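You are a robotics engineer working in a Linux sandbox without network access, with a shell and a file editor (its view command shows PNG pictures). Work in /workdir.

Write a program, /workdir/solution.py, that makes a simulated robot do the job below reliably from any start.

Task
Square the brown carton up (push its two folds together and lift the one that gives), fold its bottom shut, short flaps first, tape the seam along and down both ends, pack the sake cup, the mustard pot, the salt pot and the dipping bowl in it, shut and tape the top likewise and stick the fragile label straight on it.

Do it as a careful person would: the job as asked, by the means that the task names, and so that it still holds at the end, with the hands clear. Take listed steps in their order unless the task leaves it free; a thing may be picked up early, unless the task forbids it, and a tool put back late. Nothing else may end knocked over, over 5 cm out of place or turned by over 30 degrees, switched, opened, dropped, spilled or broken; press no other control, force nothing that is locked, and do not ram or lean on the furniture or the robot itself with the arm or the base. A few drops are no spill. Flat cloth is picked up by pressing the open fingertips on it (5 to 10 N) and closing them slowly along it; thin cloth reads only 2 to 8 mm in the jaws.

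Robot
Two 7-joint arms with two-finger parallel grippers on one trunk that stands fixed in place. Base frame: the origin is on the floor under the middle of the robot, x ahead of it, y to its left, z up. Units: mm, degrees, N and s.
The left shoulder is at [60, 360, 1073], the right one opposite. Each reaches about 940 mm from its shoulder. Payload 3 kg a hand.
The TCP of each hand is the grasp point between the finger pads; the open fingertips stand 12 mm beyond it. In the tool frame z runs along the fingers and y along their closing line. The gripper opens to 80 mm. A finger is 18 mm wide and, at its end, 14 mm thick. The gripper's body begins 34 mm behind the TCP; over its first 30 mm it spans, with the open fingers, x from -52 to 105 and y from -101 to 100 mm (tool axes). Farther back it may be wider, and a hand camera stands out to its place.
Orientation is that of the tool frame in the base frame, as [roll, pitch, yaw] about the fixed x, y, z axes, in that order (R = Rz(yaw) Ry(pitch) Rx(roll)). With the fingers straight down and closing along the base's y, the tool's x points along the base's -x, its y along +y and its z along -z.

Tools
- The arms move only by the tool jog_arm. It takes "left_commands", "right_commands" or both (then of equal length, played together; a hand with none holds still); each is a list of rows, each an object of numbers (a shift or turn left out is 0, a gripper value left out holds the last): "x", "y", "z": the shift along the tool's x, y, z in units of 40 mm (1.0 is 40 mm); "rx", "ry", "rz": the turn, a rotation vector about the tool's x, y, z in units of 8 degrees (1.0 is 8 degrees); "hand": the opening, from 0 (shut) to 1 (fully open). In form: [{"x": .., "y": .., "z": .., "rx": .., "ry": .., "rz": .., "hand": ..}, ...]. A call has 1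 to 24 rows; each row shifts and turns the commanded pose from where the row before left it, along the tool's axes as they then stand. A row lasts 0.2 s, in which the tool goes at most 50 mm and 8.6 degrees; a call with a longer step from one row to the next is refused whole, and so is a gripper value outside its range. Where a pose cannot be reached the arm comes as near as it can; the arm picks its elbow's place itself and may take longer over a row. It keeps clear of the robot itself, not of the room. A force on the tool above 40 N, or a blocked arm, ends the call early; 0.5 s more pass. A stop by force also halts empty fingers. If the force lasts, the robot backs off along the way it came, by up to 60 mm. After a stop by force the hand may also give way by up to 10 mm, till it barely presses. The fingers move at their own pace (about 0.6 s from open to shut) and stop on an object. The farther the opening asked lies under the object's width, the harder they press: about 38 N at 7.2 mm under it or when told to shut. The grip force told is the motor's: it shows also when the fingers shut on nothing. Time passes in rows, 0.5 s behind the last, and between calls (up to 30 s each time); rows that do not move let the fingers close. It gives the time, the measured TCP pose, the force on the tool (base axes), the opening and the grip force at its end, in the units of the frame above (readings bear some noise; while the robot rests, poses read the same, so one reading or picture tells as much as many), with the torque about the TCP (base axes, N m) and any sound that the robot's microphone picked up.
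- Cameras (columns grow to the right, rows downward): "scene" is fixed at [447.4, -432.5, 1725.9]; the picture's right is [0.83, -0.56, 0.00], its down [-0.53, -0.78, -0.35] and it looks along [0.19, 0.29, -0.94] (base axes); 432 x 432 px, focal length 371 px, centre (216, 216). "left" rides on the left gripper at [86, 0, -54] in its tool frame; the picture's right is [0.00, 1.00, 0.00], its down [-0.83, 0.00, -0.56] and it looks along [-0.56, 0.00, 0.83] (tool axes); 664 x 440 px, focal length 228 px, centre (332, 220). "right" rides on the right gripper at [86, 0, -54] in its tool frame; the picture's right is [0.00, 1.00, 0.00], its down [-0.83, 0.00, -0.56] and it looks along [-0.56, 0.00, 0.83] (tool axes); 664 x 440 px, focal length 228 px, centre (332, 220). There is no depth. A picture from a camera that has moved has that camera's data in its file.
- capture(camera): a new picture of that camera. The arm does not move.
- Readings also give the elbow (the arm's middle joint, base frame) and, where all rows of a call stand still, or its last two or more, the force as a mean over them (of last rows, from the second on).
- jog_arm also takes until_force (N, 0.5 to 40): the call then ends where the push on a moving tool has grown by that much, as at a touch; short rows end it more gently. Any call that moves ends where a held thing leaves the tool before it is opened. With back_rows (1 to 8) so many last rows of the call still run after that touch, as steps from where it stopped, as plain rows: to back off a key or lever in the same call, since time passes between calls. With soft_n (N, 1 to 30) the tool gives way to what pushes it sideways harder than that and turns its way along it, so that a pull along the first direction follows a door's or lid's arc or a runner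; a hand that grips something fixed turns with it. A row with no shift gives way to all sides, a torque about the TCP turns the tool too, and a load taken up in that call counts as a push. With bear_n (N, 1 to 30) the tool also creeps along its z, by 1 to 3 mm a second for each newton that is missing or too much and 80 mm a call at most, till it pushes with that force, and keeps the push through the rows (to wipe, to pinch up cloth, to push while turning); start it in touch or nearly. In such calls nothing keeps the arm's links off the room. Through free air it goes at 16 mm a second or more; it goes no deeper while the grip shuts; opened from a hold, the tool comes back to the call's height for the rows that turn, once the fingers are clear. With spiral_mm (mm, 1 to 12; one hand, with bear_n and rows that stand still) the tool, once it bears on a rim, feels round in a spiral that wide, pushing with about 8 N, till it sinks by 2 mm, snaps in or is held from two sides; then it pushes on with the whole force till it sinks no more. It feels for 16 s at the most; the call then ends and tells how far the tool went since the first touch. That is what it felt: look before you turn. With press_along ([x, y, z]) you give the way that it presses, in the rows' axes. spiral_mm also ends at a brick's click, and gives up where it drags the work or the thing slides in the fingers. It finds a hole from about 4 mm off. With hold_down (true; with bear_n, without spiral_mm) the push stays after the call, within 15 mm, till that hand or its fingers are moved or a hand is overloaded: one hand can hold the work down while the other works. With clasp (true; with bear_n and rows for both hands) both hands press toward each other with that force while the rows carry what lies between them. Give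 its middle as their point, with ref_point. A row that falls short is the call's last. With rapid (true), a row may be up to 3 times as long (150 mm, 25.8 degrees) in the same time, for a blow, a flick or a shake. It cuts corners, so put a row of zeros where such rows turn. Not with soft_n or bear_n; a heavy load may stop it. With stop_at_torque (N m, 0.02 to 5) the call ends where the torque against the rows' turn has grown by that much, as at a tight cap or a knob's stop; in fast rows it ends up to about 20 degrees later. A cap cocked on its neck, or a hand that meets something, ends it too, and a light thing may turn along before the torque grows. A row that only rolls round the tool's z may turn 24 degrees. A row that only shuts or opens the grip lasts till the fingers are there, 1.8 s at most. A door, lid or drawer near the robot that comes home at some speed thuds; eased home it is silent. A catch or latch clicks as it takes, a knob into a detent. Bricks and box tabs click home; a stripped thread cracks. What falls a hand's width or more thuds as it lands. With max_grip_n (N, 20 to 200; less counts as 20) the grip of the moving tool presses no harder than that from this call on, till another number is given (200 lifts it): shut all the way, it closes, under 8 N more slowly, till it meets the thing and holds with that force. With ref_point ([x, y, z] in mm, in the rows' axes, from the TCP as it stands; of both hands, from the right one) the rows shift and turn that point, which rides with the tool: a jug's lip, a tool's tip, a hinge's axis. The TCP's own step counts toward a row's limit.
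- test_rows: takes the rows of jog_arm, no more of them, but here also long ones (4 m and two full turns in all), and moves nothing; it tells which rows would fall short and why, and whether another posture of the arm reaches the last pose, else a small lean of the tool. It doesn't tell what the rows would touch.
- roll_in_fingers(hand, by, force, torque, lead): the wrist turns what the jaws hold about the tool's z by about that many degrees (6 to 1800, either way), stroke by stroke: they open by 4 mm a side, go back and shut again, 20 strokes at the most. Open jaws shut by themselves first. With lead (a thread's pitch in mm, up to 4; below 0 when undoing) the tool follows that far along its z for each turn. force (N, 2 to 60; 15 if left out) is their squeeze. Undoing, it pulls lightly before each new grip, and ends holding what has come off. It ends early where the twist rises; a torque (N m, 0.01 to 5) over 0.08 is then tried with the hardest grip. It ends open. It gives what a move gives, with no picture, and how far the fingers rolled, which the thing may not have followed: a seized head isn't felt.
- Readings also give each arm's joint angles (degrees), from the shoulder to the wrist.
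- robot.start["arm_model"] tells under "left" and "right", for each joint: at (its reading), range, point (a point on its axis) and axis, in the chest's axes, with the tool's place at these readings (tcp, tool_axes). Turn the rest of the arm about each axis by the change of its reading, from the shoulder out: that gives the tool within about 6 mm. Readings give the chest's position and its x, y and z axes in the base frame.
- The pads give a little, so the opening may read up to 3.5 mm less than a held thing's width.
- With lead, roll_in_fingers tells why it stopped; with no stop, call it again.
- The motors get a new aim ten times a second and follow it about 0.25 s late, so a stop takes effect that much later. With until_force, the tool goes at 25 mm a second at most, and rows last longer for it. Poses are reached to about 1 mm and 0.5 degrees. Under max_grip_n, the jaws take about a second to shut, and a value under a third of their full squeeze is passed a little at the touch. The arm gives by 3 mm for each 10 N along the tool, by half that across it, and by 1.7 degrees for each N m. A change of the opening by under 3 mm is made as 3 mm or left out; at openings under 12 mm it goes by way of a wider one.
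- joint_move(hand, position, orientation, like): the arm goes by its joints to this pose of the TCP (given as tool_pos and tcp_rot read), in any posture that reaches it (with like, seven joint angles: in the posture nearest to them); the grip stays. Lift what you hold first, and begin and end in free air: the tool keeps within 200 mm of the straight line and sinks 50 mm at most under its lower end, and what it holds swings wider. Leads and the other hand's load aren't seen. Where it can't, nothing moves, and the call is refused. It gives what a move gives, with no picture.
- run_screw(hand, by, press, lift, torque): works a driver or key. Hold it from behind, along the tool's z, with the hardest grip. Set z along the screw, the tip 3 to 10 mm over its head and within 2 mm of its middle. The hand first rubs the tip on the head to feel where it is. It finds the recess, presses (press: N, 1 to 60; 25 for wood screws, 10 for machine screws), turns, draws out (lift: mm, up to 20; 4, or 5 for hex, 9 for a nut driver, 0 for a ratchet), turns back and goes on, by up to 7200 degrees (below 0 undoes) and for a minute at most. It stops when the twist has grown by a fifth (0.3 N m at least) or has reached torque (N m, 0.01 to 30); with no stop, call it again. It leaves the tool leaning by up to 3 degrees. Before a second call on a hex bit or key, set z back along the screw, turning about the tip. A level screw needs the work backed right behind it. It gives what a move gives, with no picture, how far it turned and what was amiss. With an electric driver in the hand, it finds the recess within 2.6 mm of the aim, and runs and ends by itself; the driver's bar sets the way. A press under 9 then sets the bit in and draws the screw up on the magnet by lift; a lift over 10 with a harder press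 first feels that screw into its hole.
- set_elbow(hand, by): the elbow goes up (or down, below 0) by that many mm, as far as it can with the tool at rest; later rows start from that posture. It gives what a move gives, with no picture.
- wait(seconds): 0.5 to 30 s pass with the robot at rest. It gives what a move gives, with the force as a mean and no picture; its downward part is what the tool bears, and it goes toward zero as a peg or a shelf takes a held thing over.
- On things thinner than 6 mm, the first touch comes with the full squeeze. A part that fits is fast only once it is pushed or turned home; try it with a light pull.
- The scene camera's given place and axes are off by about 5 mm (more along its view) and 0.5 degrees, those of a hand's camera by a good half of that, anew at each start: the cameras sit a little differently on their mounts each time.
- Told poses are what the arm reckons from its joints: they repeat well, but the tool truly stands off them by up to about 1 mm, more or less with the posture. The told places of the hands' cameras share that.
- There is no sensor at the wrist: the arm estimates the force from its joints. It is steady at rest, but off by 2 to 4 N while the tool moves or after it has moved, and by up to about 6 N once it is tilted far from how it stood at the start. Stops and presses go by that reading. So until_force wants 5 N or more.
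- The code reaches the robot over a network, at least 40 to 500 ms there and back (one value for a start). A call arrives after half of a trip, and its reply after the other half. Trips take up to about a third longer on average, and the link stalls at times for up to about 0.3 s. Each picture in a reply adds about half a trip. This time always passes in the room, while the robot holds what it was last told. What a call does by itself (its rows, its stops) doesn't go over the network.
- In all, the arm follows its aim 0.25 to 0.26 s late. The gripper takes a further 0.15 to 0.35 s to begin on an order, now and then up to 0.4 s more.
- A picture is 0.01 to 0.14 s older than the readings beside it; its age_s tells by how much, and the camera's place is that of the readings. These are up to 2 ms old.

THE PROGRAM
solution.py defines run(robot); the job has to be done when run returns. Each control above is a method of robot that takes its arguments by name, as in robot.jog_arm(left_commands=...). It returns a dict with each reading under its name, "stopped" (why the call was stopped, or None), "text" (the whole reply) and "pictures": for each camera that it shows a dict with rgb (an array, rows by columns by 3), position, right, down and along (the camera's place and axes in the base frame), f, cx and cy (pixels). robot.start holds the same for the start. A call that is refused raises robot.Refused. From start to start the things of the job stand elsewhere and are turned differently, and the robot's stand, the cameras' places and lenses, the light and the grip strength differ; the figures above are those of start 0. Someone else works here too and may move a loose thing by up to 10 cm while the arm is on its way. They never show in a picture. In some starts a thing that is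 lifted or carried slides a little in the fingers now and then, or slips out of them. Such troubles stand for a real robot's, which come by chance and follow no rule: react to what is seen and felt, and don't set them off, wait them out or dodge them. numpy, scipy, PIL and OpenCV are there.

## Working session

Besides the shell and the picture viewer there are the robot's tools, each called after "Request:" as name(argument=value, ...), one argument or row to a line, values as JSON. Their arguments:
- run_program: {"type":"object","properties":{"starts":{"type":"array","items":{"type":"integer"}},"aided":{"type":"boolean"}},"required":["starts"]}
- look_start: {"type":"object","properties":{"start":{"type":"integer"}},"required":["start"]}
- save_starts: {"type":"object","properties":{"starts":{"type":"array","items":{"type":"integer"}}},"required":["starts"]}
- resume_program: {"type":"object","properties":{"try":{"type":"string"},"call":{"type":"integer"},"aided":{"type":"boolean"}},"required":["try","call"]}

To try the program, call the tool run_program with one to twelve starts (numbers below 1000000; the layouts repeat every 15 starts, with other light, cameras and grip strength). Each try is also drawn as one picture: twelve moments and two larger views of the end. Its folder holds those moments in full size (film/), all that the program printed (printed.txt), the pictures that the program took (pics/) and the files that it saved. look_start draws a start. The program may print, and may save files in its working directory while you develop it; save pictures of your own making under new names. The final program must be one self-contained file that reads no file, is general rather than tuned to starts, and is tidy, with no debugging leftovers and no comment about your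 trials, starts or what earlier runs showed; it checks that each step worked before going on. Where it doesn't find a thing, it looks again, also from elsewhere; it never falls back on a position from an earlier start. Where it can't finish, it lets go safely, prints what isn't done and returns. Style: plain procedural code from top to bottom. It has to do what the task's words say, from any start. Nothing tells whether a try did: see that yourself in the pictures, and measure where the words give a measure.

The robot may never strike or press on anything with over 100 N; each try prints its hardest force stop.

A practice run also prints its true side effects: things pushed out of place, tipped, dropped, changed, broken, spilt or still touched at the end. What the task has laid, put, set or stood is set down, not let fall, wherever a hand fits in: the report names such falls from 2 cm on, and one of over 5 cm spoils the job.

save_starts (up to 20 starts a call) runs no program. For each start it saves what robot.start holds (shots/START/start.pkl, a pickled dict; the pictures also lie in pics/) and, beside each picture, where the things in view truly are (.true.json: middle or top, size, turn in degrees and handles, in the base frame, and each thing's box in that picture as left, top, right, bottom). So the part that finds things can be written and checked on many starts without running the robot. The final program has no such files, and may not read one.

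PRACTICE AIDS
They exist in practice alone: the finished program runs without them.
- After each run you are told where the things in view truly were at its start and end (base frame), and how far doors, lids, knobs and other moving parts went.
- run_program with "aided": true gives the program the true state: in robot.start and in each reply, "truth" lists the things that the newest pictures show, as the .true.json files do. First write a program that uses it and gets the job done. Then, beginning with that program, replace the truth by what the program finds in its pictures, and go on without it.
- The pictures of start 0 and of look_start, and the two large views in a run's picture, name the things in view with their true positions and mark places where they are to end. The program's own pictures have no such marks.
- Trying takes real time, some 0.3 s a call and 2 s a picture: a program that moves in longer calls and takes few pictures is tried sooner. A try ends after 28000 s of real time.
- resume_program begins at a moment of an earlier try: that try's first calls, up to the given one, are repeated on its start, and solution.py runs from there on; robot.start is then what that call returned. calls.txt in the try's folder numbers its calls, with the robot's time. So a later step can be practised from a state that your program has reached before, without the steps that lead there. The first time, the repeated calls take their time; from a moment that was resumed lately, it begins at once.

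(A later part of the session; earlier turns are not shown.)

View /workdir/v/a.png

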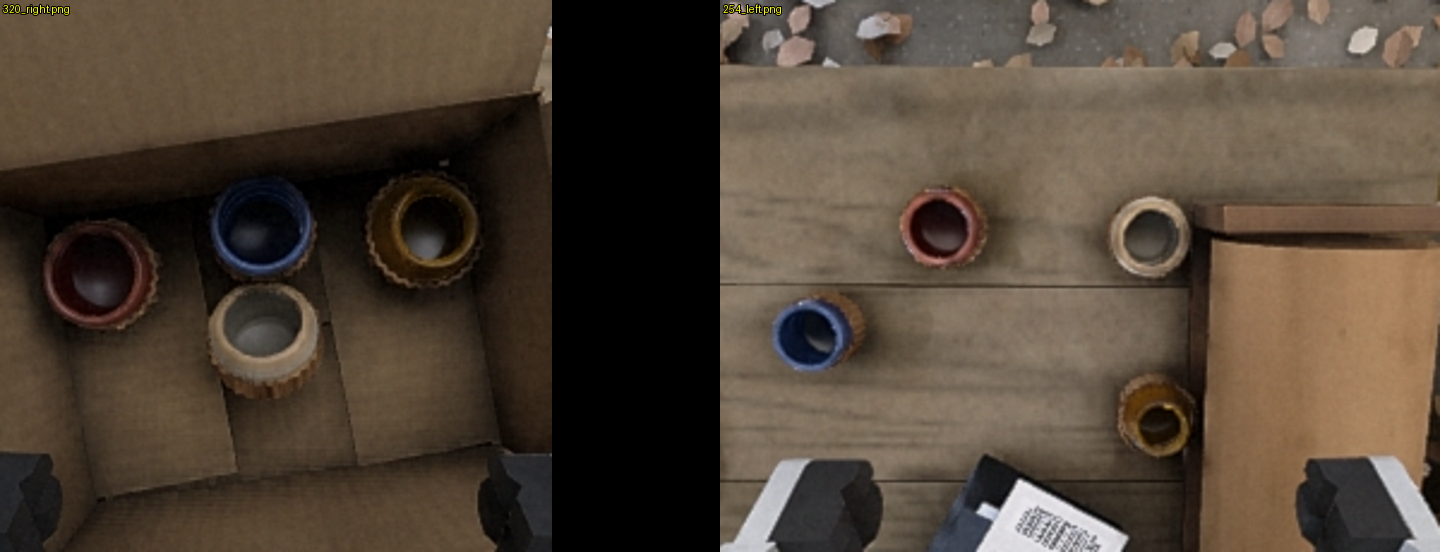

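View /workdir/runs/072_start102/film.png

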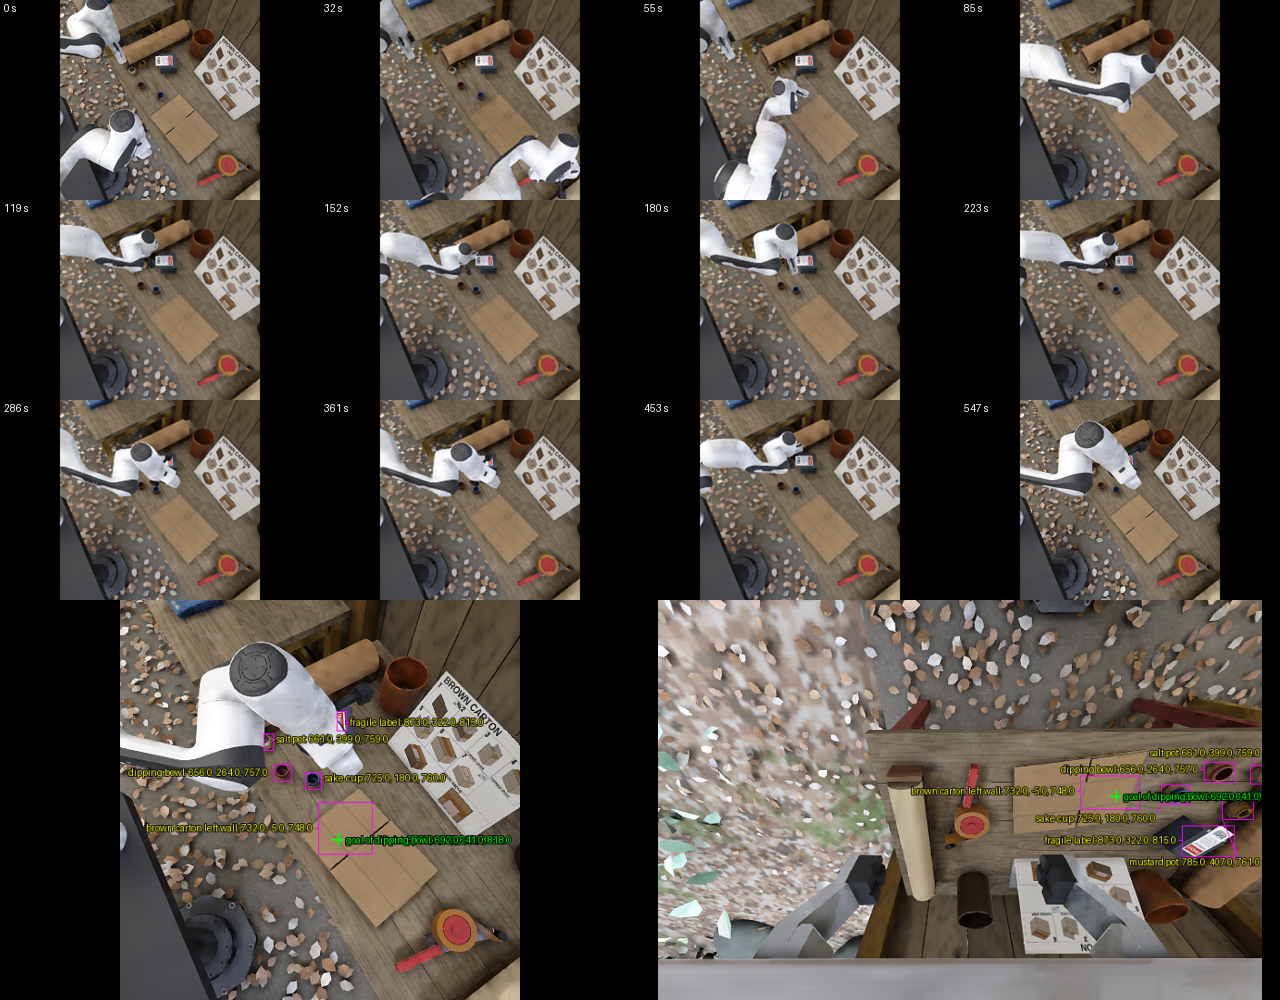

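```bash
cd /workdir; cat dev/watch; dev/build
```

```text
find_box find_flat find_gun find_pot find_label feel_table pick_pot taped begin_strip feel_wall
 hook_pot
find_fallen_pot right_pot right_gun
changed mouth_heading
built 1665
```

Request:
run_program(
  starts=[102,103,104],
  aided=true,
)

```text
start 102: the program ran to its end; ended at 1037 s after 401 calls; force stops 0; side effects: pk carton left top is still touched; pk carton right top is still touched; pk carton front top is still touched; picture: runs/073_start102/film.png
truly, at the start (base frame, mm): brown carton middle [736.0, -35.0, 742.0], turned -82.0 degrees; sake cup middle [728.0, 129.0, 760.0], turned 131.0 degrees; brown carton inside top [692.0, -41.0, 818.0], turned -82.0 degrees; mustard pot middle [748.0, 405.0, 761.0], turned -166.0 degrees; salt pot middle [661.0, 399.0, 759.0], turned -73.0 degrees; dipping bowl middle [656.0, 264.0, 757.0], turned 8.0 degrees; fragile label middle [873.0, 322.0, 815.0], turned -120.0 degrees; brown carton left bottom flap middle [648.0, -17.0, 748.0], turned to 0.0 degrees (shut 90.0, open 0.0); brown carton front bottom flap middle [648.0, -47.0, 742.0], turned to 0.0 degrees (shut 90.0, open 0.0); brown carton back bottom flap middle [668.0, -196.0, 751.0], turned to 0.0 degrees (shut 90.0, open 0.0); brown carton left wall middle [732.0, -5.0, 748.0], turned to 2.0 degrees (shut 90.0, open 0.0); brown carton back wall middle [756.0, -184.0, 751.0], turned to 178.0 degrees (shut 90.0, open 0.0); label feeder middle [895.0, 309.0, 777.0], turned -120.0 degrees; brown carton left top flap middle [816.0, 6.0, 748.0], turned to 0.0 degrees (shut 90.0, open 0.0); brown carton front top flap middle [824.0, -23.0, 742.0], turned to 0.0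 degrees (shut 90.0, open 0.0)
truly, at the end (base frame, mm): brown carton middle [647.0, -252.0, 792.0], turned 159.0 degrees; salt pot middle [678.0, -166.0, 763.0], turned -54.0 degrees; fragile label middle [873.0, 322.0, 815.0], turned -120.0 degrees; brown carton front top flap middle [657.0, -225.0, 868.0], turned to 48.4 degrees (shut 90.0, open 0.0); brown carton back top flap middle [706.0, -82.0, 871.0], turned to -42.9 degrees (shut 90.0, open 0.0); brown carton back wall middle [697.0, -107.0, 792.0], turned to 92.3 degrees (shut 90.0, open 0.0); brown carton left top flap middle [736.0, -206.0, 834.0], turned to 97.6 degrees (shut 90.0, open 0.0); brown carton left bottom flap middle [736.0, -205.0, 745.0], turned to 89.7 degrees (shut 90.0, open 0.0); red tape gun middle [785.0, -419.0, 769.0], turned -9.0 degrees; carton leaflet middle [1129.0, -34.0, 873.0], turned -89.0 degrees
truly, parts that move: brown carton left bottom flap turns from 90 (shut) to 0 (open) degrees: 0 at the start, 0 to 146.4 on the way, 89.7 at the end; brown carton front bottom flap turns from 90 (shut) to 0 (open) degrees: 0 at the start, -0.4 to 90.3 on the way, 90 at the end; brown carton back bottom flap turns from 90 (shut) to 0 (open) degrees: 0 at the start, -1.4 to 90.3 on the way, 90 at the end; brown carton left wall turns from 90 (shut) to 0 (open) degrees: 2 at the start, 2 to 134.5 on the way, 87.7 at the end; brown carton back wall turns from 90 (shut) to 0 (open) degrees: 178 at the start, 45.5 to 178 on the way, 92.3 at the end; brown carton left top flap turns from 90 (shut) to 0 (open) degrees: 0 at the start, -62.5 to 127 on the way, 97.6 at the end; brown carton front top flap turns from 90 (shut) to 0 (open) degrees: 0 at the start, -89.1 to 48.4 on the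 way, 48.4 at the end; brown carton back top flap turns from 90 (shut) to 0 (open) degrees: 0 at the start, -87.4 to 3.1 on the way, -42.9 at the end
FAILED in close_top 398 RuntimeError('a pose is out of reach')

start 103: the program ran to its end; ended at 459 s after 182 calls; force stops 0; side effects: pk carton back bottom is still touched; pk gun is still touched; picture: runs/073_start103/film.png
truly, at the start (base frame, mm): brown carton middle [731.0, -73.0, 742.0], turned -93.0 degrees; sake cup middle [625.0, 235.0, 760.0], turned 134.0 degrees; brown carton inside top [686.0, -71.0, 818.0], turned -93.0 degrees; mustard pot middle [718.0, 243.0, 761.0], turned -49.0 degrees; salt pot middle [894.0, 91.0, 759.0], turned -24.0 degrees; dipping bowl middle [649.0, 121.0, 757.0], turned 172.0 degrees; fragile label middle [862.0, 282.0, 815.0], turned -81.0 degrees; brown carton back bottom flap middle [634.0, -218.0, 751.0], turned to 0.0 degrees (shut 90.0, open 0.0); brown carton front bottom flap middle [642.0, -68.0, 742.0], turned to 0.0 degrees (shut 90.0, open 0.0); brown carton left bottom flap middle [648.0, -39.0, 748.0], turned to 0.0 degrees (shut 90.0, open 0.0); label feeder middle [887.0, 286.0, 777.0], turned -81.0 degrees; brown carton back wall middle [723.0, -223.0, 751.0], turned to 178.0 degrees (shut 90.0, open 0.0); brown carton left wall middle [733.0, -43.0, 748.0], turned to 2.0 degrees (shut 90.0, open 0.0); brown carton back top flap middle [811.0, -228.0, 751.0], turned to 0.0 degrees (shut 90.0, open 0.0); brown carton front top flap middle [820.0, -78.0, 742.0], turned to 0.0 degrees (shut 90.0, open 0.0); brown carton left top flap middle [817.0, -48.0, 748.0], turned to 0.0 degrees (shut 90.0, open 0.0)
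truly, at the end (base frame, mm): brown carton middle [603.0, -243.0, 866.0], turned -25.0 degrees; sake cup middle [625.0, 235.0, 760.0], turned 134.0 degrees; brown carton inside top [636.0, -174.0, 911.0], turned -25.0 degrees; mustard pot middle [718.0, 243.0, 761.0], turned -49.0 degrees; salt pot middle [894.0, 91.0, 759.0], turned -24.0 degrees; fragile label middle [862.0, 282.0, 815.0], turned -81.0 degrees; brown carton back bottom flap middle [654.0, -140.0, 917.0], turned to 90.3 degrees (shut 90.0, open 0.0); brown carton right bottom flap middle [699.0, -203.0, 913.0], turned to 90.0 degrees (shut 90.0, open 0.0); red tape gun middle [799.0, -249.0, 1024.0], turned -26.0 degrees; brown carton back wall middle [671.0, -105.0, 866.0], turned to 91.0 degrees (shut 90.0, open 0.0); brown carton front bottom flap middle [619.0, -209.0, 917.0], turned to 90.1 degrees (shut 90.0, open 0.0); brown carton right wall middle [733.0, -220.0, 866.0], turned to 89.0 degrees (shut 90.0, open 0.0); brown carton left bottom flap middle [575.0, -145.0, 913.0], turned to 90.0 degrees (shut 90.0, open 0.0); brown carton back top flap middle [671.0, -105.0, 778.0], turned to 0.2 degrees (shut 90.0, open 0.0); brown carton right top flap middle [733.0, -220.0, 782.0], turned to -0.0 degrees (shut 90.0, open 0.0); brown carton front top flap middle [603.0, -242.0, 778.0], turned to 1.1 degrees (shut 90.0, open 0.0)
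truly, parts that move: brown carton back bottom flap turns from 90 (shut) to 0 (open) degrees: 0 at the start, -1.3 to 90.3 on the way, 90.3 at the end; brown carton front bottom flap turns from 90 (shut) to 0 (open) degrees: 0 at the start, -0.3 to 90.3 on the way, 90.1 at the end; brown carton left bottom flap turns from 90 (shut) to 0 (open) degrees: 0 at the start, 0 to 145.6 on the way, 90 at the end; brown carton back wall turns from 90 (shut) to 0 (open) degrees: 178 at the start, 45.2 to 178 on the way, 91 at the end; brown carton left wall turns from 90 (shut) to 0 (open) degrees: 2 at the start, 2 to 134.8 on the way, 89 at the end; brown carton back top flap turns from 90 (shut) to 0 (open) degrees: 0 at the start, -0.9 to 0.9 on the way, 0.2 at the end; brown carton front top flap turns from 90 (shut) to 0 (open) degrees: 0 at the start, -0.3 to 1.1 on the way, 1.1 at the end; brown carton left top flap turns from 90 (shut) to 0 (open) degrees: 0 at the start, 0 to 0 on the way, 0 at the end
FAILED in tape_bottom 179 RuntimeError("the tape gun doesn't feel the carton's end")

start 104: the program ran to its end; ended at 1116 s after 423 calls; force stops 0; side effects: none; picture: runs/073_start104/film.png
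truly, at the start (base frame, mm): brown carton middle [762.0, -235.0, 742.0], turned -84.0 degrees; sake cup middle [676.0, -17.0, 760.0], turned 65.0 degrees; brown carton inside top [718.0, -240.0, 818.0], turned -84.0 degrees; mustard pot middle [789.0, -9.0, 761.0], turned 163.0 degrees; salt pot middle [754.0, 163.0, 759.0], turned -166.0 degrees; dipping bowl middle [722.0, 70.0, 757.0], turned 177.0 degrees; fragile label middle [892.0, 91.0, 815.0], turned -109.0 degrees; brown carton front bottom flap middle [674.0, -245.0, 742.0], turned to 0.0 degrees (shut 90.0, open 0.0); brown carton left bottom flap middle [674.0, -215.0, 748.0], turned to 0.0 degrees (shut 90.0, open 0.0); brown carton back bottom flap middle [691.0, -394.0, 751.0], turned to 0.0 degrees (shut 90.0, open 0.0); brown carton left wall middle [759.0, -205.0, 748.0], turned to 2.0 degrees (shut 90.0, open 0.0); brown carton back wall middle [779.0, -384.0, 751.0], turned to 178.0 degrees (shut 90.0, open 0.0); brown carton left top flap middle [843.0, -196.0, 748.0], turned to 0.0 degrees (shut 90.0, open 0.0); brown carton front top flap middle [850.0, -225.0, 742.0], turned to 0.0 degrees (shut 90.0, open 0.0); brown carton back top flap middle [867.0, -374.0, 751.0], turned to 0.0 degrees (shut 90.0, open 0.0); label feeder middle [916.0, 83.0, 777.0], turned -109.0 degrees
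truly, at the end (base frame, mm): brown carton middle [652.0, -252.0, 792.0], turned 160.0 degrees; fragile label middle [681.0, -142.0, 845.0], turned -110.0 degrees; red tape gun middle [901.0, -603.0, 769.0], turned -16.0 degrees; brown carton right top flap middle [612.0, -154.0, 839.0], turned to 89.9 degrees (shut 90.0, open 0.0); brown carton back top flap middle [687.0, -142.0, 843.0], turned to 90.2 degrees (shut 90.0, open 0.0); brown carton right wall middle [576.0, -142.0, 792.0], turned to 88.0 degrees (shut 90.0, open 0.0); brown carton front top flap middle [665.0, -216.0, 843.0], turned to 90.2 degrees (shut 90.0, open 0.0); brown carton back wall middle [700.0, -106.0, 792.0], turned to 92.0 degrees (shut 90.0, open 0.0); brown carton left top flap middle [740.0, -204.0, 839.0], turned to 89.9 degrees (shut 90.0, open 0.0); brown carton left wall middle [776.0, -216.0, 792.0], turned to 88.0 degrees (shut 90.0, open 0.0); brown carton front bottom flap middle [665.0, -216.0, 742.0], turned to 90.0 degrees (shut 90.0, open 0.0); carton leaflet middle [1057.0, -265.0, 873.0], turned -90.0 degrees
truly, parts that move: brown carton front bottom flap turns from 90 (shut) to 0 (open) degrees: 0 at the start, -0.1 to 90.3 on the way, 90 at the end; brown carton left bottom flap turns from 90 (shut) to 0 (open) degrees: 0 at the start, 0 to 143.7 on the way, 89.7 at the end; brown carton back bottom flap turns from 90 (shut) to 0 (open) degrees: 0 at the start, -1 to 90.3 on the way, 90 at the end; brown carton left wall turns from 90 (shut) to 0 (open) degrees: 2 at the start, 2 to 134.7 on the way, 88 at the end; brown carton back wall turns from 90 (shut) to 0 (open) degrees: 178 at the start, 45.3 to 178 on the way, 92 at the end; brown carton left top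 flap turns from 90 (shut) to 0 (open) degrees: 0 at the start, -59.7 to 125.6 on the way, 89.9 at the end; brown carton front top flap turns from 90 (shut) to 0 (open) degrees: 0 at the start, -89.3 to 90.5 on the way, 90.2 at the end; brown carton back top flap turns from 90 (shut) to 0 (open) degrees: 0 at the start, -88 to 90.3 on the way, 90.2 at the end
OK to return_gun 423
```

```bash
cd /workdir; tail -32 runs/073_start102/log.txt | grep -v " cap " | cut -c1-260; echo; tail -75 runs/073_start103/log.txt | grep -v " cap " | cut -c1-170 | awk 'NR<40 || NR%3==0'
```

```text
376 fold_short_flaps:13 L[1,-1,0]w80 R[2,-1,1]w80  C[613,-202,792]/88/90 bt=-43 ft=-44 lt=-29 lw=88 rt=-26
377 fold_short_flaps:14 L[3,4,-1]w79 R[-2,-5,1]w79  C[613,-205,792]/89/90 bt=-43 ft=-44 lt=35 lw=88 rt=33 bowl[643,-279,765] must[656,-127,769] cup[646,-204,764] salt[704,-205,763]
378 fold_short_flaps:17 L[2,-3,4]w80 R[0,4,6]w80  C[613,-205,792]/89/90 lt=126 lw=88 rt=124 bowl[644,-279,765]
   OFF left [-1.5 -2.5  2.9]
   OFF right [1.4 2.5 2.4]
379 fold_short_flaps:18 L[2,-2,4]w80 R[1,4,5]w80  C[613,-205,792]/89/90 lt=127 lw=88 rt=125
380 fold_short_flaps:19 L[1,0,0]w80 R[0,0,-1]w80  C[613,-205,792]/89/90 bt=-43 ft=-44 lt=77 lw=88 rt=76
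381 locate_box:3 L[1,-1,1]w80 R[2,1,0]w80  C[613,-205,792]/89/90 bt=-43 ft=-44 lt=77 lw=88 rt=76
   find_box [] -> (([ 689.1, -203.9,  -90.3]), (0.566670751347282)) true [ 690.  -203.5  -91. ]
384 stand_aside:3 L[2,-2,0]w80  C[613,-205,792]/89/90 bt=-43 ft=-44 lt=77 lw=88 rt=76
385 turn_box:16 R[0,-2,1]w80  C[613,-205,792]/89/90 bt=-43 ft=-44 lt=77 lw=88 rt=76
386 turn_box:17 R[-2,-1,1]w80  C[613,-205,792]/89/90 bt=-43 ft=-44 lt=77 lw=88 rt=76
387 turn_box:18 R[1,-2,4]w3  C[616,-205,792]/89/90 bt=-43 ft=-22 lt=76 lw=88 rt=76 bowl[647,-278,765] must[658,-126,769] cup[650,-203,764] salt[708,-204,763]
   OFF right [ 1.3 -0.5  2.1]
388 turn_box:20 R[-1,0,4]w3  C[646,-252,792]/159/90 bt=-43 ft=-21 lt=76 lw=88 rt=76 bowl[726,-249,765] must[588,-185,769] cup[656,-220,764] salt[678,-166,763]
389 turn_box:23 R[0,1,0]w80  C[646,-252,792]/159/90 bt=-43 ft=-33 lt=76 lw=88 rt=76 salt[677,-166,763]
390 turn_box:24 R[1,0,-1]w80  C[646,-252,792]/159/90 bt=-43 ft=-33 lt=76 lw=88 rt=76
391 locate_box:3 L[0,-1,1]w80 R[1,2,0]w80  C[646,-252,792]/159/90 bt=-43 ft=-33 lt=76 lw=88 rt=76
   find_box [] -> (([ 671.2, -178.4,  -21. ]), (0.639385739969656)) true [ 671.5 -179.5  -21. ]
394 fold_long_flaps_over_pots:3 L[1,-1,0]w72 R[0,0,0]w70  C[646,-252,792]/159/90 bt=-43 ft=-33 lt=76 lw=88 rt=76
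395 fold_long_flaps_over_pots:4 L[1,-1,3]w72  C[646,-252,792]/159/90 bt=-43 ft=-33 lt=98 lw=88 rt=97 salt[678,-166,763]
396 fold_long_flaps:3 R[0,0,1]w70  C[646,-252,792]/159/90 bt=-43 ft=-33 lt=98 lw=88 rt=97
397 fold_long_flaps:4 R[-2,-6,2]w70  C[647,-252,792]/159/90 bt=-43 ft=48 lt=98 lw=88 rt=97 bowl[727,-248,765] cup[657,-220,764]
398 fold_long_flaps:4 R[-2,-5,3]w70 right hand out of reach, approached as far as the arm can: row 1 (row 1: the arm would meet the other arm; short by 4.0 mm and 0.0 C[647,-252,792]/159/90 bt=-43 ft=48 lt=98 lw=88 rt=97
run:1659 close_top:1546 fold_long_flaps_over_pots:1069 fold_long_flaps:1061 move:1636 move:193 require:122

   OFF right [-2.1  0.6  5.1]
126 feel_wall:5 R[1,0,7]w23  C[602,-244,866]/-25/90 lw=89 gun[447,-93,1002]/-21t90
   OFF right [-1.6  0.7  5. ]
127 feel_wall:5 R[0,0,6]w23  C[602,-244,866]/-25/90 lw=89 gun[448,-93,1002]/-21t90
   OFF right [-2.3  0.5  5.5]
128 feel_wall:5 R[0,1,6]w23  C[602,-244,866]/-25/90 lw=89 gun[449,-94,1002]/-21t90
   OFF right [-1.9  0.2  5.1]
129 feel_wall:5 R[2,0,5]w23 heard: rip C[602,-244,866]/-25/90 lw=89 gun[451,-95,1002]/-21t90
   OFF right [-1.2 -0.1  5. ]
   feel_wall [] -> -113.2
130 end_strip:8 R[0,0,8]w27  SLID red tape gun [ 4.3  7.  -0.7] stop C[602,-244,866]/-25/90 lw=89 gun[450,-94,972]/-23t87
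   OFF right [-1.9  0.2  5.6]
131 end_strip:9 R[-3,0,16]w30 heard: rip, rip, rip SLID red tape gun [ 0.6  4.  -1.1] stop C[602,-244,866]/-25/90 lw=89 gun[526,-123,1038]/-25t83
   OFF right [-2.2  0.4  9.4]
132 end_strip:10 R[1,-1,-4]w22 heard: rip SLID red tape gun [ -7.1 -12.7   0.7] stop C[602,-245,866]/-25/90 lw=89 gun[523,-125,1112]/-36t85
   OFF right [-3.1 -0.6  2.5]
133 lay_strip:9 R[1,1,-4]w22 heard: snap C[602,-244,866]/-25/90 lw=89 gun[785,-444,1055]/-37t39
134 lay_strip:9 R[-1,0,-3]w22  C[602,-244,866]/-25/90 lw=89 gun[822,-463,922]/1t4
   OFF right [-2.3  0.9  0.9]
135 lay_gun:1 R[-1,1,-3]w22  C[602,-244,866]/-25/90 lw=89 gun[822,-463,784]/1t5
136 lay_gun:2 R[0,0,3]w22  C[602,-244,866]/-25/90 lw=89 gun[822,-463,772]/1t5
   OFF right [-2.2  0.5  6.3]
137 lay_gun:3 R[0,1,0]w56  C[602,-244,866]/-25/90 lw=89 gun[820,-466,769]/0
   OFF right [-2.7  0.3  6.5]
138 lay_gun:4 R[0,1,-1]w56  C[602,-244,866]/-25/90 lw=89
139 tape_seam:7 L[-2,1,0]w70  C[603,-243,866]/-25/90 lw=89
   OFF left [-0.9 -0.9  4.1]
140 locate_box:3 L[-2,1,-2]w80 R[1,1,0]w80  C[603,-243,866]/-25/90 lw=89
   find_box [] -> (([ 678. , -192.6,  -25.3]), (0.45104287145744515)) true [ 637. -174.  -25.]
143 look_from:1 L[-1,1,0]w80  C[603,-243,866]/-25/90 lw=89
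145 taped:5 L[-1,1,-1]w80  C[603,-243,866]/-25/90 lw=89
146 look_from:1 R[-1,0,0]w80  C[603,-243,866]/-25/90 lw=89
148 taped:5 R[0,0,0]w80  C[603,-243,866]/-25/90 lw=89
   taped [] -> False
149 hold_beside_seam:2 L[-1,1,-1]w80  C[603,-243,866]/-25/90 lw=89
150 hold_beside_seam:3 L[-2,2,1]w70  C[603,-243,866]/-25/90 lw=89
151 hold_beside_seam:4 L[-3,3,8]w70  C[603,-243,866]/-25/90 lw=89
   OFF left [ 0.2 -1.   5.8]
152 look_from:1 R[0,1,-2]w80  C[603,-243,866]/-25/90 lw=89
155 grip_handle:2 R[-1,1,1]w56  C[603,-243,866]/-25/90 lw=89
160 lay_strip:4 R[1,-2,-3]w22  C[603,-243,866]/-25/90 lw=89 gun[783,-408,1097]/-22t90
163 feel_wall:5 R[1,0,-4]w22  C[603,-243,866]/-25/90 lw=89 gun[827,-263,1023]/-26t90
166 feel_wall:5 R[1,-1,-4]w22  C[603,-243,866]/-25/90 lw=89 gun[822,-260,1023]/-26t90
169 feel_wall:5 R[1,0,-4]w22  C[603,-243,866]/-25/90 lw=89 gun[817,-257,1023]/-26t90
172 feel_wall:5 R[3,1,-4]w22  C[603,-243,866]/-25/90 lw=89 gun[811,-255,1024]/-26t90
175 feel_wall:5 R[1,0,-3]w22  C[603,-243,866]/-25/90 lw=89 gun[805,-253,1023]/-26t90
178 feel_wall:5 R[2,0,-4]w22  C[603,-243,866]/-25/90 lw=89 gun[800,-250,1023]/-26t90
```

```bash
cd /workdir; cat src/h_box.py
```

```text
# ---------------------------------------------------------------- squaring the carton up

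def within_reach(flat):
    """Where the flat carton has to lie for the left hand to reach its left fold."""
    way = (shoulder("left") - local(flat, -195, 0, 0)) * (1, 1, 0)
    return flat + unit(way) * max(np.linalg.norm(way) - 755, 0)


def lying_spot():
    return vec(660, np.clip(state["gun"][1] + 225, -240, -165), -25)


def carton_way():
    """The parts of the table that the carton and the fingers pass over till it stands."""
    flat, near, lying = state["box"], within_reach(state["box"]), lying_spot()
    parts = np.linspace(0, 1, 6)
    return ([solid(flat + (near - flat) * part, 181, 127, rounded=8) for part in parts]
            + [solid(near + (lying - near) * part, 80, 127, rounded=12) for part in parts]
            + [solid(near, 222, 100, rounded=6), solid(lying, 112, 127, rounded=12), solid((*WORK_SPOT, 0), rounded=150)])


def locate_flat():
    for shift in (-70, -130):
        view = look_from("right", on_table(state["box"], 330) + X * shift, tilted(180, 20))
        flat = find_flat([view], state["box"], (110, 110, 20), 0)
        if flat is not None:
            moved = np.linalg.norm(flat[:3] - state["box"])
            state["box"] = flat[:3]
            return moved
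    raise RuntimeError("the flat carton can't be seen")


def make_room():
    """Clear the pots out of the carton's way and draw it within reach of both hands."""
    for _ in range(5):
        clear_pots(carton_way())
        stand_aside("left")
        if locate_flat() > 10:
            continue
        flat, near = state["box"], within_reach(state["box"])
        if np.linalg.norm(near - flat) < 12:
            return
        drag(local(flat, 0, 0, 10), near - flat)
        state["box"] = near
    raise RuntimeError("the flat carton could not be brought within reach")


def at_folds(place, front, side, squeeze=1, left_tilt=0, right_tilt=0):
    """Both hands' poses against the two folds, while the lower walls rise at these angles from their shared edge."""
    u, edge = toward(place[2]), local(place, 0, 0, BOARD)
    inward = u * cos((side - front) / 2) + Z * sin((side - front) / 2)
    corner = BOARD * sin((front + side) / 2)
    left = edge + (Z * sin(front) - u * cos(front)) * 2 * HALF_LENGTH + inward * (0.75 * squeeze - corner)
    right = edge + (Z * sin(side) + u * cos(side)) * 2 * HALF_WIDTH - inward * (0.25 * squeeze - corner)
    left_axes, right_axes = tilted(place[2] + 180, -left_tilt), tilted(place[2], -right_tilt)
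    return (left - left_axes @ vec(-9, 0, 9), left_axes, 50), (right - right_axes @ vec(-9, 0, 4), right_axes, 50)


def move_both(pairs, **options):
    return move(*map(list, zip(*pairs)), **options)


def feel_table(hand):
    """Touch the table under the upright fingers and tell its height."""
    require(move_one(hand, shifted(aim(hand), -Z * 14), mm=1, until_force=6), "the fingers don't feel the table")
    height = measured(hand)[0][2] - 12
    move_one(hand, shifted(aim(hand), Z * 3))
    return height


def square_up():
    """Push the folds together, lift the left one, overbend the creases so that they stay, and lay the tube down."""
    flat, lying = state["box"], lying_spot()
    edge, middle, end = (vec(*local(place, u, 0, 0)[:2], place[2]) for place, u in ((flat, 30), (lying, 30), (lying, 105)))
    for hand, pose in zip(HANDS[::-1], at_folds(edge + toward(edge[2]) * 5, 0, 2, -26)[::-1]):
        travel(hand, shifted(pose, Z * 30), 200)
    move(*[shifted(aim(hand), -Z * 24) for hand in HANDS], mm=8)
    heights = [feel_table(hand) for hand in HANDS]
    require(max(abs(height - state["table"]) for height in heights) < 5, "a hand came down on the carton")
    state["table"] = np.mean(heights)
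    move(*at_folds(edge, 0, 2, -20), mm=10)
    move(*at_folds(edge, 0, 2, 26), mm=4)
    rising = [(5, 2, 26), (12, 2, 24), (18, 4, 16), (22, 12, 6), (27, 22, 3), (35, 35, 2, 15, 5), (45, 45, 1, 25, 10)]
    move_both([at_folds(edge, *shape) for shape in rising], mm=9, deg=4)
    move_both([at_folds(edge + (middle - edge) * k / 6, 45, 45, 1, 25, 10) for k in range(1, 7)], mm=9, deg=4)
    move_both([at_folds(middle, *shape) for shape in ((52, 52, 1, 28, 15), (58, 58, 1, 30, 18), (67, 67, 1, 30, 20))], mm=9, deg=4)
    call("wait", seconds=30)
    lowering = [(0, 56, 56, 28, 15), (0.1, 46, 56, 28, 10), (0.3, 35, 66, 30, 5), (0.5, 25, 75, 30, 0), (0.75, 14, 85, 30, 0), (1, 6, 91, 30, 0)]
    for part, front, side, *tilts in lowering:
        move(*at_folds(middle + (end - middle) * part, front, side, 1, *tilts), mm=9, deg=4)
    u = toward(lying[2])
    move(shifted(aim("left"), -u * 20), shifted(aim("right"), u * 25), mm=2)
    move([shifted(aim("left"), -u * 40 + Z * 10), shifted(aim("left"), -u * 50 + Z * 230)], shifted(aim("right"), u * 20 + Z * 80), mm=20)
    state["box"] = lying


def stand_up():
    """Take the lying tube by its upper near flap and stand it on its top flaps, bottom up."""
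    def upended(part):
        point = on_table(grip + (local(goal, 40, 76.75, 0) - grip) * part, 223 * sin(90 * part) + level * cos(90 * part) + 5)
        return tips_at(point, turn(Z, (ACROSS - place[2]) * part) @ turn(u, -90 * part) @ R)

    goal, roof = vec(*WORK_SPOT, ACROSS), outline(rectangle(-106, 106, -127, 127, 157), 12, (4, 4, 2))
    for attempt in range(4):
        move(*[station(hand, state["box"] + (40 - 20 * attempt, 0, 0)) for hand in HANDS])
        place, score = fit([look(hand) for hand in HANDS], roof, state["box"], (110, 110, 16, 10) if attempt else (70, 50, 8, 10), 5)
        if score < 0.4:
            continue
        u, w = toward(place[2]), toward(place[2] + 90)
        level, R = 155.25 + place[3], axes(w, Z)
        grip = local(place, 40, -97.5, level)
        stand_aside("left")
        move(right=[(grip - w * 60 + Z * 120, tilted(place[2] - 90, -10), 60), tips_at(grip - w * 50, R)])
        move(right=tips_at(grip, R), mm=15)
        if 2 < shut("right", 30) < 6:
            with suppress(Slip):
                move(right=[upended(part) for part in np.linspace(0, 1, 13)], mm=15, deg=5)
                move(right=shifted(upended(1), -Z * 7), mm=2, until_force=6)
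        done = np.degrees(np.arcsin(np.clip(-aim("right")[1][2, 2], 0, 1))) / 90
        let_go("right", 40)
        move(right=shifted(aim("right"), -60 * aim("right")[1][:, 2]), mm=15)
        if done > 0.65:
            state["box"] = place[:3] + (goal - place[:3]) * done
            return
    raise RuntimeError("the squared carton could not be stood up")


# ---------------------------------------------------------------- flaps

def turn_box(shape, side, goal):
    """Slide the carton to a place by the flap on one side (given as a heading from the seam)."""
    base, short, long = shape
    depth, hinge, splay = (HALF_WIDTH, WALL + BOARD, -long / 2) if side else (HALF_LENGTH, WALL, -short / 2)

    def pinch(place, out=47, opening=None):
        n = toward(place[2] + side)
        flap = n * sin(splay) + Z * cos(splay)
        point = on_table(place, base + hinge) + n * (depth + BOARD / 2) + flap * out
        return tips_at(point, axes(-flap, n if side else -n), opening)

    for _ in range(4):
        start = locate_box(*shape)
        if (abs(start - goal) < (15, 15, 7)).all():
            return
        stand_aside("left")
        move(right=pinch(start, 110, 80))
        move(right=pinch(start), mm=12)
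        if 2 < shut("right", 30) < 6:
            with suppress(Slip):
                move(right=[shifted(pinch(start + (goal - start) * part), Z) for part in np.linspace(0, 1, 8)], mm=15, deg=5)
            done = min(np.linspace(0, 1, 21), key=lambda part: np.linalg.norm(pinch(start + (goal - start) * part)[0] - aim("right")[0]))
            state["box"] = start + (goal - start) * done
        let_go("right", 80)
        move(right=pinch(state["box"], 110), mm=15)
    raise RuntimeError("the carton could not be turned")


def fold_short_flaps(base, start, end):
    """Plough both short flaps in with one finger each, and hold them far past level, since they spring back.
    False if they jam."""
    def plough(angle, away=0, up=0):
        radius, stand_off = np.interp(angle, (0, 50), (50, 36)), BOARD + 14 * max(cos(angle + 25), 0)
        poses = []
        for side in (-1, 1):
            R = turn(toward(state["box"][2] + 90), 25 * side) @ tilted(state["box"][2] - 90)
            pad = on_box(side * (HALF_LENGTH - radius * sin(angle) + stand_off * cos(angle) + away), 0,
                         base + WALL + radius * cos(angle) + stand_off * sin(angle) + up)
            poses.append(tips_at(pad - R[:, 1] * side * 40, R, 80))
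        return poses

    move_both([plough(start, 25, 80), plough(start, 25)])
    if move_both([plough(angle) for angle in np.linspace(start, 36, 5)], mm=5, until_force=14):
        move_both([plough(start, 25), plough(start, 25, 80)], mm=12)
        return False
    move_both([plough(angle) for angle in np.linspace(48, end, 10)], mm=6)
    call("wait", seconds=25)
    move_both([plough(130), plough(110), plough(85), plough(60), plough(40, 0, 100)], mm=12)
    return True


def long_plough(base, side, angle, away=0, up=0):
    radius, stand_off = np.interp(angle, (0, 90), (56, 50)), BOARD + 9 * abs(sin(angle - 52))
    point = on_box(0, side * (HALF_WIDTH - radius * sin(angle) + stand_off * cos(angle) + away),
                   base + WALL + BOARD + radius * cos(angle) + stand_off * sin(angle) + up)
    return tips_at(point, tilted(state["box"][2] + 90 * side, -38), 70)


def fold_long_flaps(base, start, hands):
    """Plough the long flaps on these hands' sides shut, and hold them there."""
    sides = {hand: 1 if hand == "left" else -1 for hand in hands}
    move(**{hand: [long_plough(base, side, start, 50, 80), long_plough(base, side, start, 35)] for hand, side in sides.items()})
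    move(**{hand: [long_plough(base, side, angle) for angle in np.linspace(start, 96, 10)] for hand, side in sides.items()}, mm=6, deg=4)


def fold_long_flaps_over_pots():
    """Over the pots the short flaps can't be overbent. They would jam the first long flap unless they are held down."""
    press = tips_at(on_box(0, 55, WALL - 5), tilted(state["box"][2] + 90), 72)
    move([shifted(press, Z * 110), shifted(press, Z * 40)], long_plough(0, -1, -45, 50, 80))
    move(left=press, mm=6)
    fold_long_flaps(0, -45, ["right"])
    move(left=shifted(press, Z * 90), mm=15)
    fold_long_flaps(0, -60, ["left"])


def hold_seam(base):
    """The left hand takes over both long flaps, astride the seam at its near end."""
    def astride(angle):
        point = on_box(-60, 62 - 62 * sin(angle) + BOARD * cos(angle), base + WALL + BOARD + 62 * cos(angle) + BOARD * sin(angle))
        return tips_at(point, tilted(state["box"][2] + 130, -38), 20, edge=9)

    call("wait", seconds=15)
    move(left=[long_plough(base, 1, 70), long_plough(base, 1, 40), astride(35)], mm=10, deg=4)
    move(left=[astride(angle) for angle in (55, 70, 80, 90, 95)], mm=6, deg=4)
    move(right=[long_plough(base, -1, 96, 40, 30), long_plough(base, -1, 96, 160, 90)], mm=20)


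def splay_flaps(heading, depth, hinge, angle):
    """Bend two opposite top flaps outward; heading points to the left hand's one."""
    def push(bend, up=0):
        radius, stand_off = np.interp(bend, (0, 90), (54, 50)), 9 * abs(cos(bend - 15))
        middle = on_table(state["box"], hinge + radius * cos(bend) + stand_off * sin(bend) + up)
        return [tips_at(middle + toward(way) * (depth + radius * sin(bend) - stand_off * cos(bend)), tilted(way, -15), 64)
                for way in (heading, heading + 180)]

    move_both([push(40, 110), push(-8, 45)])
    move_both([push(bend) for bend in np.linspace(-8, angle, 7)], mm=7)
    move_both([push(angle * 0.7), push(angle * 0.4), push(12), push(12, 60), push(40, 110)], mm=12)


def turn_over():
    """Clasp the carton by its long walls and roll it end over end in two quarter turns, setting it down between."""
    def clasp(u, z, roll, dip, gap):
        poses, rolled = [], turn(toward(state["box"][2] + 90), roll)
        for side in (1, -1):
            R = tilted(state["box"][2] + 90 * side, dip - 90)
            poses.append(tips_at(on_box(u, side * (HALF_WIDTH + BOARD + gap + 9 * abs(sin(dip))), z), rolled @ R, 60))
        return poses

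    move_both([clasp(-45, 250, 0, 50, 50), clasp(-45, 150, 0, 12, 20)])
    move(*clasp(-45, 150, 0, 12, -4), mm=5)
    move(*clasp(-45, 160, 0, 10, -4), mm=5)
    state["box"] = vec(*WORK_SPOT, -6)
    move_both([clasp(-45, 200, 0, 0, -4), clasp(-30, 235, 20, 0, -4), clasp(0, 235, 70, 0, -4),
               clasp(15, 200, 90, 0, -4), clasp(15, 165, 90, 0, -4)], mm=10, deg=5)
    move(*clasp(15, 152, 90, 0, -4), mm=3)
    move_both([clasp(15, 152, 90, 0, 15), clasp(-45, 152, 90, 0, 15)], mm=10)
    move(*clasp(-45, 152, 90, 0, -4), mm=5)
    move_both([clasp(-45, 180, 90, 0, -4), clasp(-30, 195, 110, 0, -4), clasp(0, 195, 150, 0, -4),
               clasp(20, 165, 180, 0, -4), clasp(20, 125, 180, -13, -4), clasp(20, 102, 180, -14, -4)], mm=10, deg=5)
    move(*clasp(20, 88, 180, -14, -4), mm=3)
    move_both([clasp(20, 90, 180, -14, 12), clasp(10, 150, 180, -25, 45), clasp(-10, 280, 180, -25, 80)], mm=15)
    state["box"] = state["box"] - toward(state["box"][2]) * 25
```

```bash
cd /workdir; awk '/== close_bottom/{p=1} p' runs/073_start103/log.txt | grep -v " cap " | grep -v OFF | sed -n 18,52p | cut -c1-190; sed -n '/^def station/,$p' src/f_survey.py; sed -n '/^def find_box/,/^def find_[gfpl]/p' src/e_find.py; grep -n "def locate_box" src/*; cat src/d_fit.py | sed -n '17,75p'
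```

```text
69 locate_box:3 L[-2,0,0]w80 R[0,1,-1]w80  C[648,-251,866]/-20/90 lb=88 lw=87
   find_box [] -> (([ 678.2, -177.8,  -20.4]), (0.686199452338815)) true [ 677.  -179.5  -20. ]
72 fold_long_flaps:3 L[-2,2,0]w70 R[0,1,1]w70  C[648,-251,866]/-20/90 lb=88 lw=87
73 fold_long_flaps:4 L[0,2,6]w70 R[-1,-2,7]w70  C[647,-248,866]/-20/90 bb=88 lw=87
74 hold_seam:6 L[0,2,5]w70 R[-1,-2,7]w70  C[647,-248,866]/-20/90 lw=87
75 hold_seam:7 L[-1,2,1]w20  C[648,-247,866]/-20/90 bb=53 lw=87
76 hold_seam:8 L[-2,4,8]w20  C[647,-248,866]/-20/90 lw=87
77 hold_seam:9 R[1,1,0]w70  C[647,-249,866]/-20/90 lw=87
== tape_bottom 77
78 look_from:1 R[0,0,-1]w80  C[647,-249,866]/-20/90 lw=87
   find_gun [] -> [ 822.5 -478.1    0.9]
80 drag:8 R[-2,0,0]w40  C[647,-249,866]/-20/90 lw=87
81 drag:9 R[-1,2,1]w40 stopped in row 11 (right hand): the force on the tool changed by as much as was asked; the commanded pose now lies on the row's li C[647,-249,866]/-20/90 bb=88 fb=88 l
82 drag:10 R[-1,-1,5]w40  C[647,-249,866]/-20/90 bb=88 fb=88 lw=87 gun[821,-462,769]/0
83 drag:11 R[-2,1,0]w40  C[647,-249,866]/-20/90 bb=88 fb=88 lw=87
84 look_from:1 R[-1,0,0]w80  C[647,-249,866]/-20/90 bb=88 fb=88 lw=87
   find_gun [] -> [ 822.  -461.8    0.5]
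86 grip_handle:1 R[0,2,0]w56  C[647,-249,866]/-20/90 bb=88 fb=88 lw=87
87 grip_handle:2 R[-1,1,1]w56  C[647,-249,866]/-20/90 bb=88 fb=88 lw=87
88 grip_handle:2 R[-1,0,1]w22  C[647,-249,866]/-20/90 bb=88 fb=88 lw=87 gun[821,-461,769]/0
90 take_gun:17 R[-1,0,-5]w22  C[647,-249,866]/-20/90 bb=88 fb=88 lw=87 gun[821,-464,919]/0
92 lay_strip:4 R[2,-1,-4]w22  C[647,-249,866]/-20/90 bb=88 fb=88 lw=87 gun[802,-384,1097]/-18t90
93 begin_strip:3 R[0,1,-3]w22  C[647,-249,866]/-20/90 bb=88 fb=88 lw=87 gun[840,-239,1022]/-24t90
94 feel_wall:5 R[1,1,-3]w22  C[647,-249,866]/-20/90 bb=88 fb=88 lw=87 gun[836,-237,1022]/-24t90
95 feel_wall:5 R[1,-1,-3]w22  C[647,-249,866]/-20/90 bb=88 fb=88 lw=87 gun[834,-237,1023]/-24t90
96 feel_wall:5 R[1,-2,-4]w22  C[647,-249,866]/-20/90 bb=88 fb=88 lw=87 gun[832,-236,1023]/-24t90
97 feel_wall:5 R[1,-1,-5]w22  C[647,-249,866]/-20/90 bb=88 fb=88 lw=87 gun[830,-235,1022]/-24t90
98 feel_wall:5 R[0,-1,-5]w22  C[647,-249,866]/-20/90 bb=88 fb=88 lw=87 gun[828,-235,1022]/-24t90
99 feel_wall:5 R[1,0,-5]w22  C[647,-249,866]/-20/90 bb=88 fb=88 lw=87 gun[826,-234,1023]/-24t90
100 feel_wall:5 R[3,-1,-4]w22  C[647,-249,866]/-20/90 bb=88 fb=88 lw=87 gun[825,-233,1023]/-24t90
101 feel_wall:5 R[4,-1,-3]w22  C[647,-249,866]/-20/90 bb=88 fb=88 lw=87 gun[824,-233,1023]/-24t90
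102 feel_wall:5 R[5,-3,-3]w22 heard: rip C[647,-249,866]/-20/90 bb=88 fb=88 lw=87 gun[822,-233,1024]/-23t90
   feel_wall [] -> 114
103 begin_strip:6 R[2,-2,-3]w22 heard: rip C[647,-248,866]/-20/90 bb=88 fb=89 lw=88 gun[820,-232,1068]/-24t90
104 begin_strip:7 R[3,-1,1]w22 heard: rip C[647,-249,866]/-20/90 lw=90 gun[782,-218,1081]/-20t90
def station(hand, place):
    """A pose high beside the carton, from which the hand's camera sees it."""
    heading = 120 if hand == "left" else 240
    return drawn_in(hand, eye_at(on_table(place, 380) + toward(heading) * 280, tilted(heading, -8)))


def locate_box(base, short, long):
    """Look at the standing carton with both hands and note where it is."""
    for offset, spans in (((0, 0, 0), (16, 16, 7)), ((-40, 0, 0), (110, 110, 20))):
        move(*[station(hand, state["box"] + offset) for hand in HANDS])
        views = [look(hand) for hand in HANDS]
        place, score = find_box(views, state["box"], spans, (base, short, long))
        if score > 0.45:
            state["box"] = place
            return place
    raise RuntimeError("the carton doesn't stand as it should")


def on_box(u, w, z):
    return local(state["box"], u, w, z)


def find_box(views, guess, spans, shape):
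    def fit_faces(place, skew, with_flaps, spans, step):
        faces = box_faces(*shape, skew)
        rows = [outline([c + b, c, c + a], 20 if with_flaps else 10, ANY, False) for c, a, b in faces[:4]]
        if shape[2] == 90:
            rows.append(outline([(*c[:2], shape[0] + HEIGHT - 1) for c, _, _ in faces[:4]], 10, ANY))
        elif with_flaps:
            rows += [outline([c, c + b, c + a + b, c + a], 20, ANY, False) for c, a, b in faces[4:]]
        return fit(views, [unhidden(np.vstack(rows), view, place, faces) for view in views], place, spans, step)

    rough = fit_faces(guess, 0, True, spans, 4)[0]
    place, score = max((fit_faces(rough, skew, False, (3, 3, 1.5), 1.5) for skew in range(-5, 6)), key=lambda found: found[1])
    return place[:3], score


src/f_survey.py:37:def locate_box(base, short, long):
def outline(corners, spacing, contrast, closed=True):
    """Rows of (point, direction, contrast) along a polygon. The contrast weighs by how much its left side is
    lighter, redder and yellower than its right side; zeros stand for any difference."""
    corners, rows = vec(*corners), []
    for a, b in list(zip(corners, np.roll(corners, -1, 0)))[:None if closed else -1]:
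        count = max(1, round(np.linalg.norm(b - a) / spacing))
        rows += [(*a + (b - a) * (k + 0.5) / count, *unit(b - a), *contrast) for k in range(count)]
    return vec(*rows)


def rectangle(u0, u1, w0, w1, z):
    return [(u0, w0, z), (u1, w0, z), (u1, w1, z), (u0, w1, z)]


def circle(u, w, z, radius):
    return [vec(u, w, z) + toward(angle) * radius / cos(9) for angle in range(0, 360, 18)]


def silhouette(view, place, corners, spacing, contrast):
    """The outline that a convex body at about this place shows to a camera."""
    pixels = project(view, vec(*[local(place, *corner) for corner in corners])).astype(np.float32)
    return outline(vec(*corners)[cv2.convexHull(pixels, clockwise=True, returnPoints=False).ravel()], spacing, contrast)


def match(views, edges, places, step):
    """How well the edges show in the views (1 at best), for each place (x, y, heading, rise)."""
    R = Rotation.from_euler("z", places[:, 2:3], degrees=True).as_matrix().transpose(0, 2, 1).astype(np.float32)
    origins = (places[:, None, [0, 1, 3]] + Z * state["table"]).astype(np.float32)
    total = seen = 0
    for view, rows in zip(views, edges):
        points = origins + rows[:, :3].astype(np.float32) @ R
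        left = np.cross(view["eye"].astype(np.float32) - points, rows[:, 3:6].astype(np.float32) @ R)
        left *= max(1.6, 0.7 * step) / np.sqrt((left * left).sum(-1, keepdims=True))
        inner, outer = (sample(view, points + side * left, 0.7 if step < 5 else 1.5) for side in (1, -1))
        change, clear = (inner - outer)[..., :3], inner[..., 3] * outer[..., 3] > 0.99
        strength = np.where(rows[:, 6:].any(1), (change * rows[:, 6:]).sum(-1), abs(change) @ vec(4, 8, 6))
        total, seen = total + (strength / np.hypot(strength, 1) * clear).sum(1), seen + clear.sum(1)
    return total / np.maximum(seen, 0.7 * np.sqrt(len(views)) * np.mean([len(rows) for rows in edges]))


def fit(views, edges, guess, spans, step):
    """Search round a place, coarse to fine, by spans in x, y, heading and rise. Gives the place and its match."""
    edges = edges if isinstance(edges, list) else [edges] * len(views)
    best, spans = np.r_[guess, 0, 0][:4], np.r_[spans, 0, 0][:4]
    per_mm = vec(1, 1, np.degrees(1 / max(np.hypot(*rows[:, :2].T).mean() for rows in edges)), 1)
    while True:
        ranges = [np.arange(-n, n + 1) for n in np.ceil(spans / per_mm / step - 1e-6)]
        places = best + vec(*itertools.product(*ranges)) * per_mm * step
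        scores = np.concatenate([match(views, edges, places[k:k + 2000], step) for k in range(0, len(places), 2000)])
        best = places[scores.argmax()]
        if step < 0.4:
            return best, scores.max()
        spans, step = (spans > 0) * per_mm * step, step / 2
```

```bash
cd /workdir; awk '$1==104{p=1} p' runs/073_start103/log.txt | grep -v " cap " | head -30 | cut -c1-200
```

```text
104 begin_strip:7 R[3,-1,1]w22 heard: rip C[647,-249,866]/-20/90 lw=90 gun[782,-218,1081]/-20t90
   OFF right [-0.3 -1.1  2.6]
105 begin_strip:11 R[2,-1,4]w22  C[647,-249,866]/-20/90 lw=90 gun[783,-218,1081]/-20t90
   OFF right [-0.1 -1.4  3.6]
106 begin_strip:11 R[3,0,5]w22  C[647,-249,866]/-20/90 lw=90 gun[782,-218,1080]/-20t90
   OFF right [-0.7 -1.2  4.2]
107 begin_strip:11 R[3,0,6]w22  C[647,-248,866]/-20/90 lw=90
   OFF right [-0.5 -1.1  5.2]
108 begin_strip:11 R[3,0,8]w22  C[647,-248,866]/-20/90 lw=90
   OFF right [-0.4 -1.1  6.1]
109 begin_strip:11 R[5,-2,5]w22  C[647,-248,866]/-20/90 lw=90 gun[784,-219,1078]/-20t90
   OFF right [ 0.7 -2.2  4.8]
110 begin_strip:11 R[1,0,-3]w22  C[634,-244,866]/-20/90 lw=90 gun[782,-217,1073]/-21t90
111 begin_strip:11 R[0,0,-2]w22  C[634,-244,866]/-20/90 lw=90 gun[782,-218,1072]/-21t90
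112 begin_strip:11 R[1,0,-2]w22  C[634,-244,866]/-20/90 lw=90 gun[782,-217,1071]/-21t90
113 begin_strip:11 R[1,1,-2]w22  C[634,-244,866]/-20/90 lw=90 gun[782,-217,1070]/-21t90
114 begin_strip:12 R[2,0,10]w24 heard: rip SLID red tape gun [ 1.1  3.9 -1.1] stop C[602,-245,866]/-25/90 lw=89 gun[692,-183,1081]/-24t89
   OFF right [-0.5  0.3  9.5]
   begin_strip [] -> (np.int64(108), 177.5)
115 hold_beside_seam:2 L[-1,2,1]w20  C[602,-245,866]/-25/90 lw=89
   OFF left [-0.8 -1.2  3.8]
116 hold_beside_seam:3 L[-2,2,0]w70  C[602,-244,866]/-25/90 lw=89
   OFF left [-0.7 -0.6  4.5]
117 hold_beside_seam:4 L[-2,1,3]w70  C[602,-244,866]/-25/90 lw=89
   OFF left [-0.5 -0.8  6.2]
118 end_strip:3 R[2,-1,2]w23 heard: rip, rip, rip, rip C[602,-244,866]/-25/90 lw=89 gun[492,-111,1046]/-21t89
   OFF right [-1.3 -0.9  3.7]
119 end_strip:5 L[-2,3,9]w70 R[0,0,7]w23 heard: rip C[602,-244,866]/-25/90 lw=89 gun[440,-90,1002]/-21t89
   OFF left [-0.4 -0.8  9.9]
   OFF right [-1.6  0.2  5.5]
```

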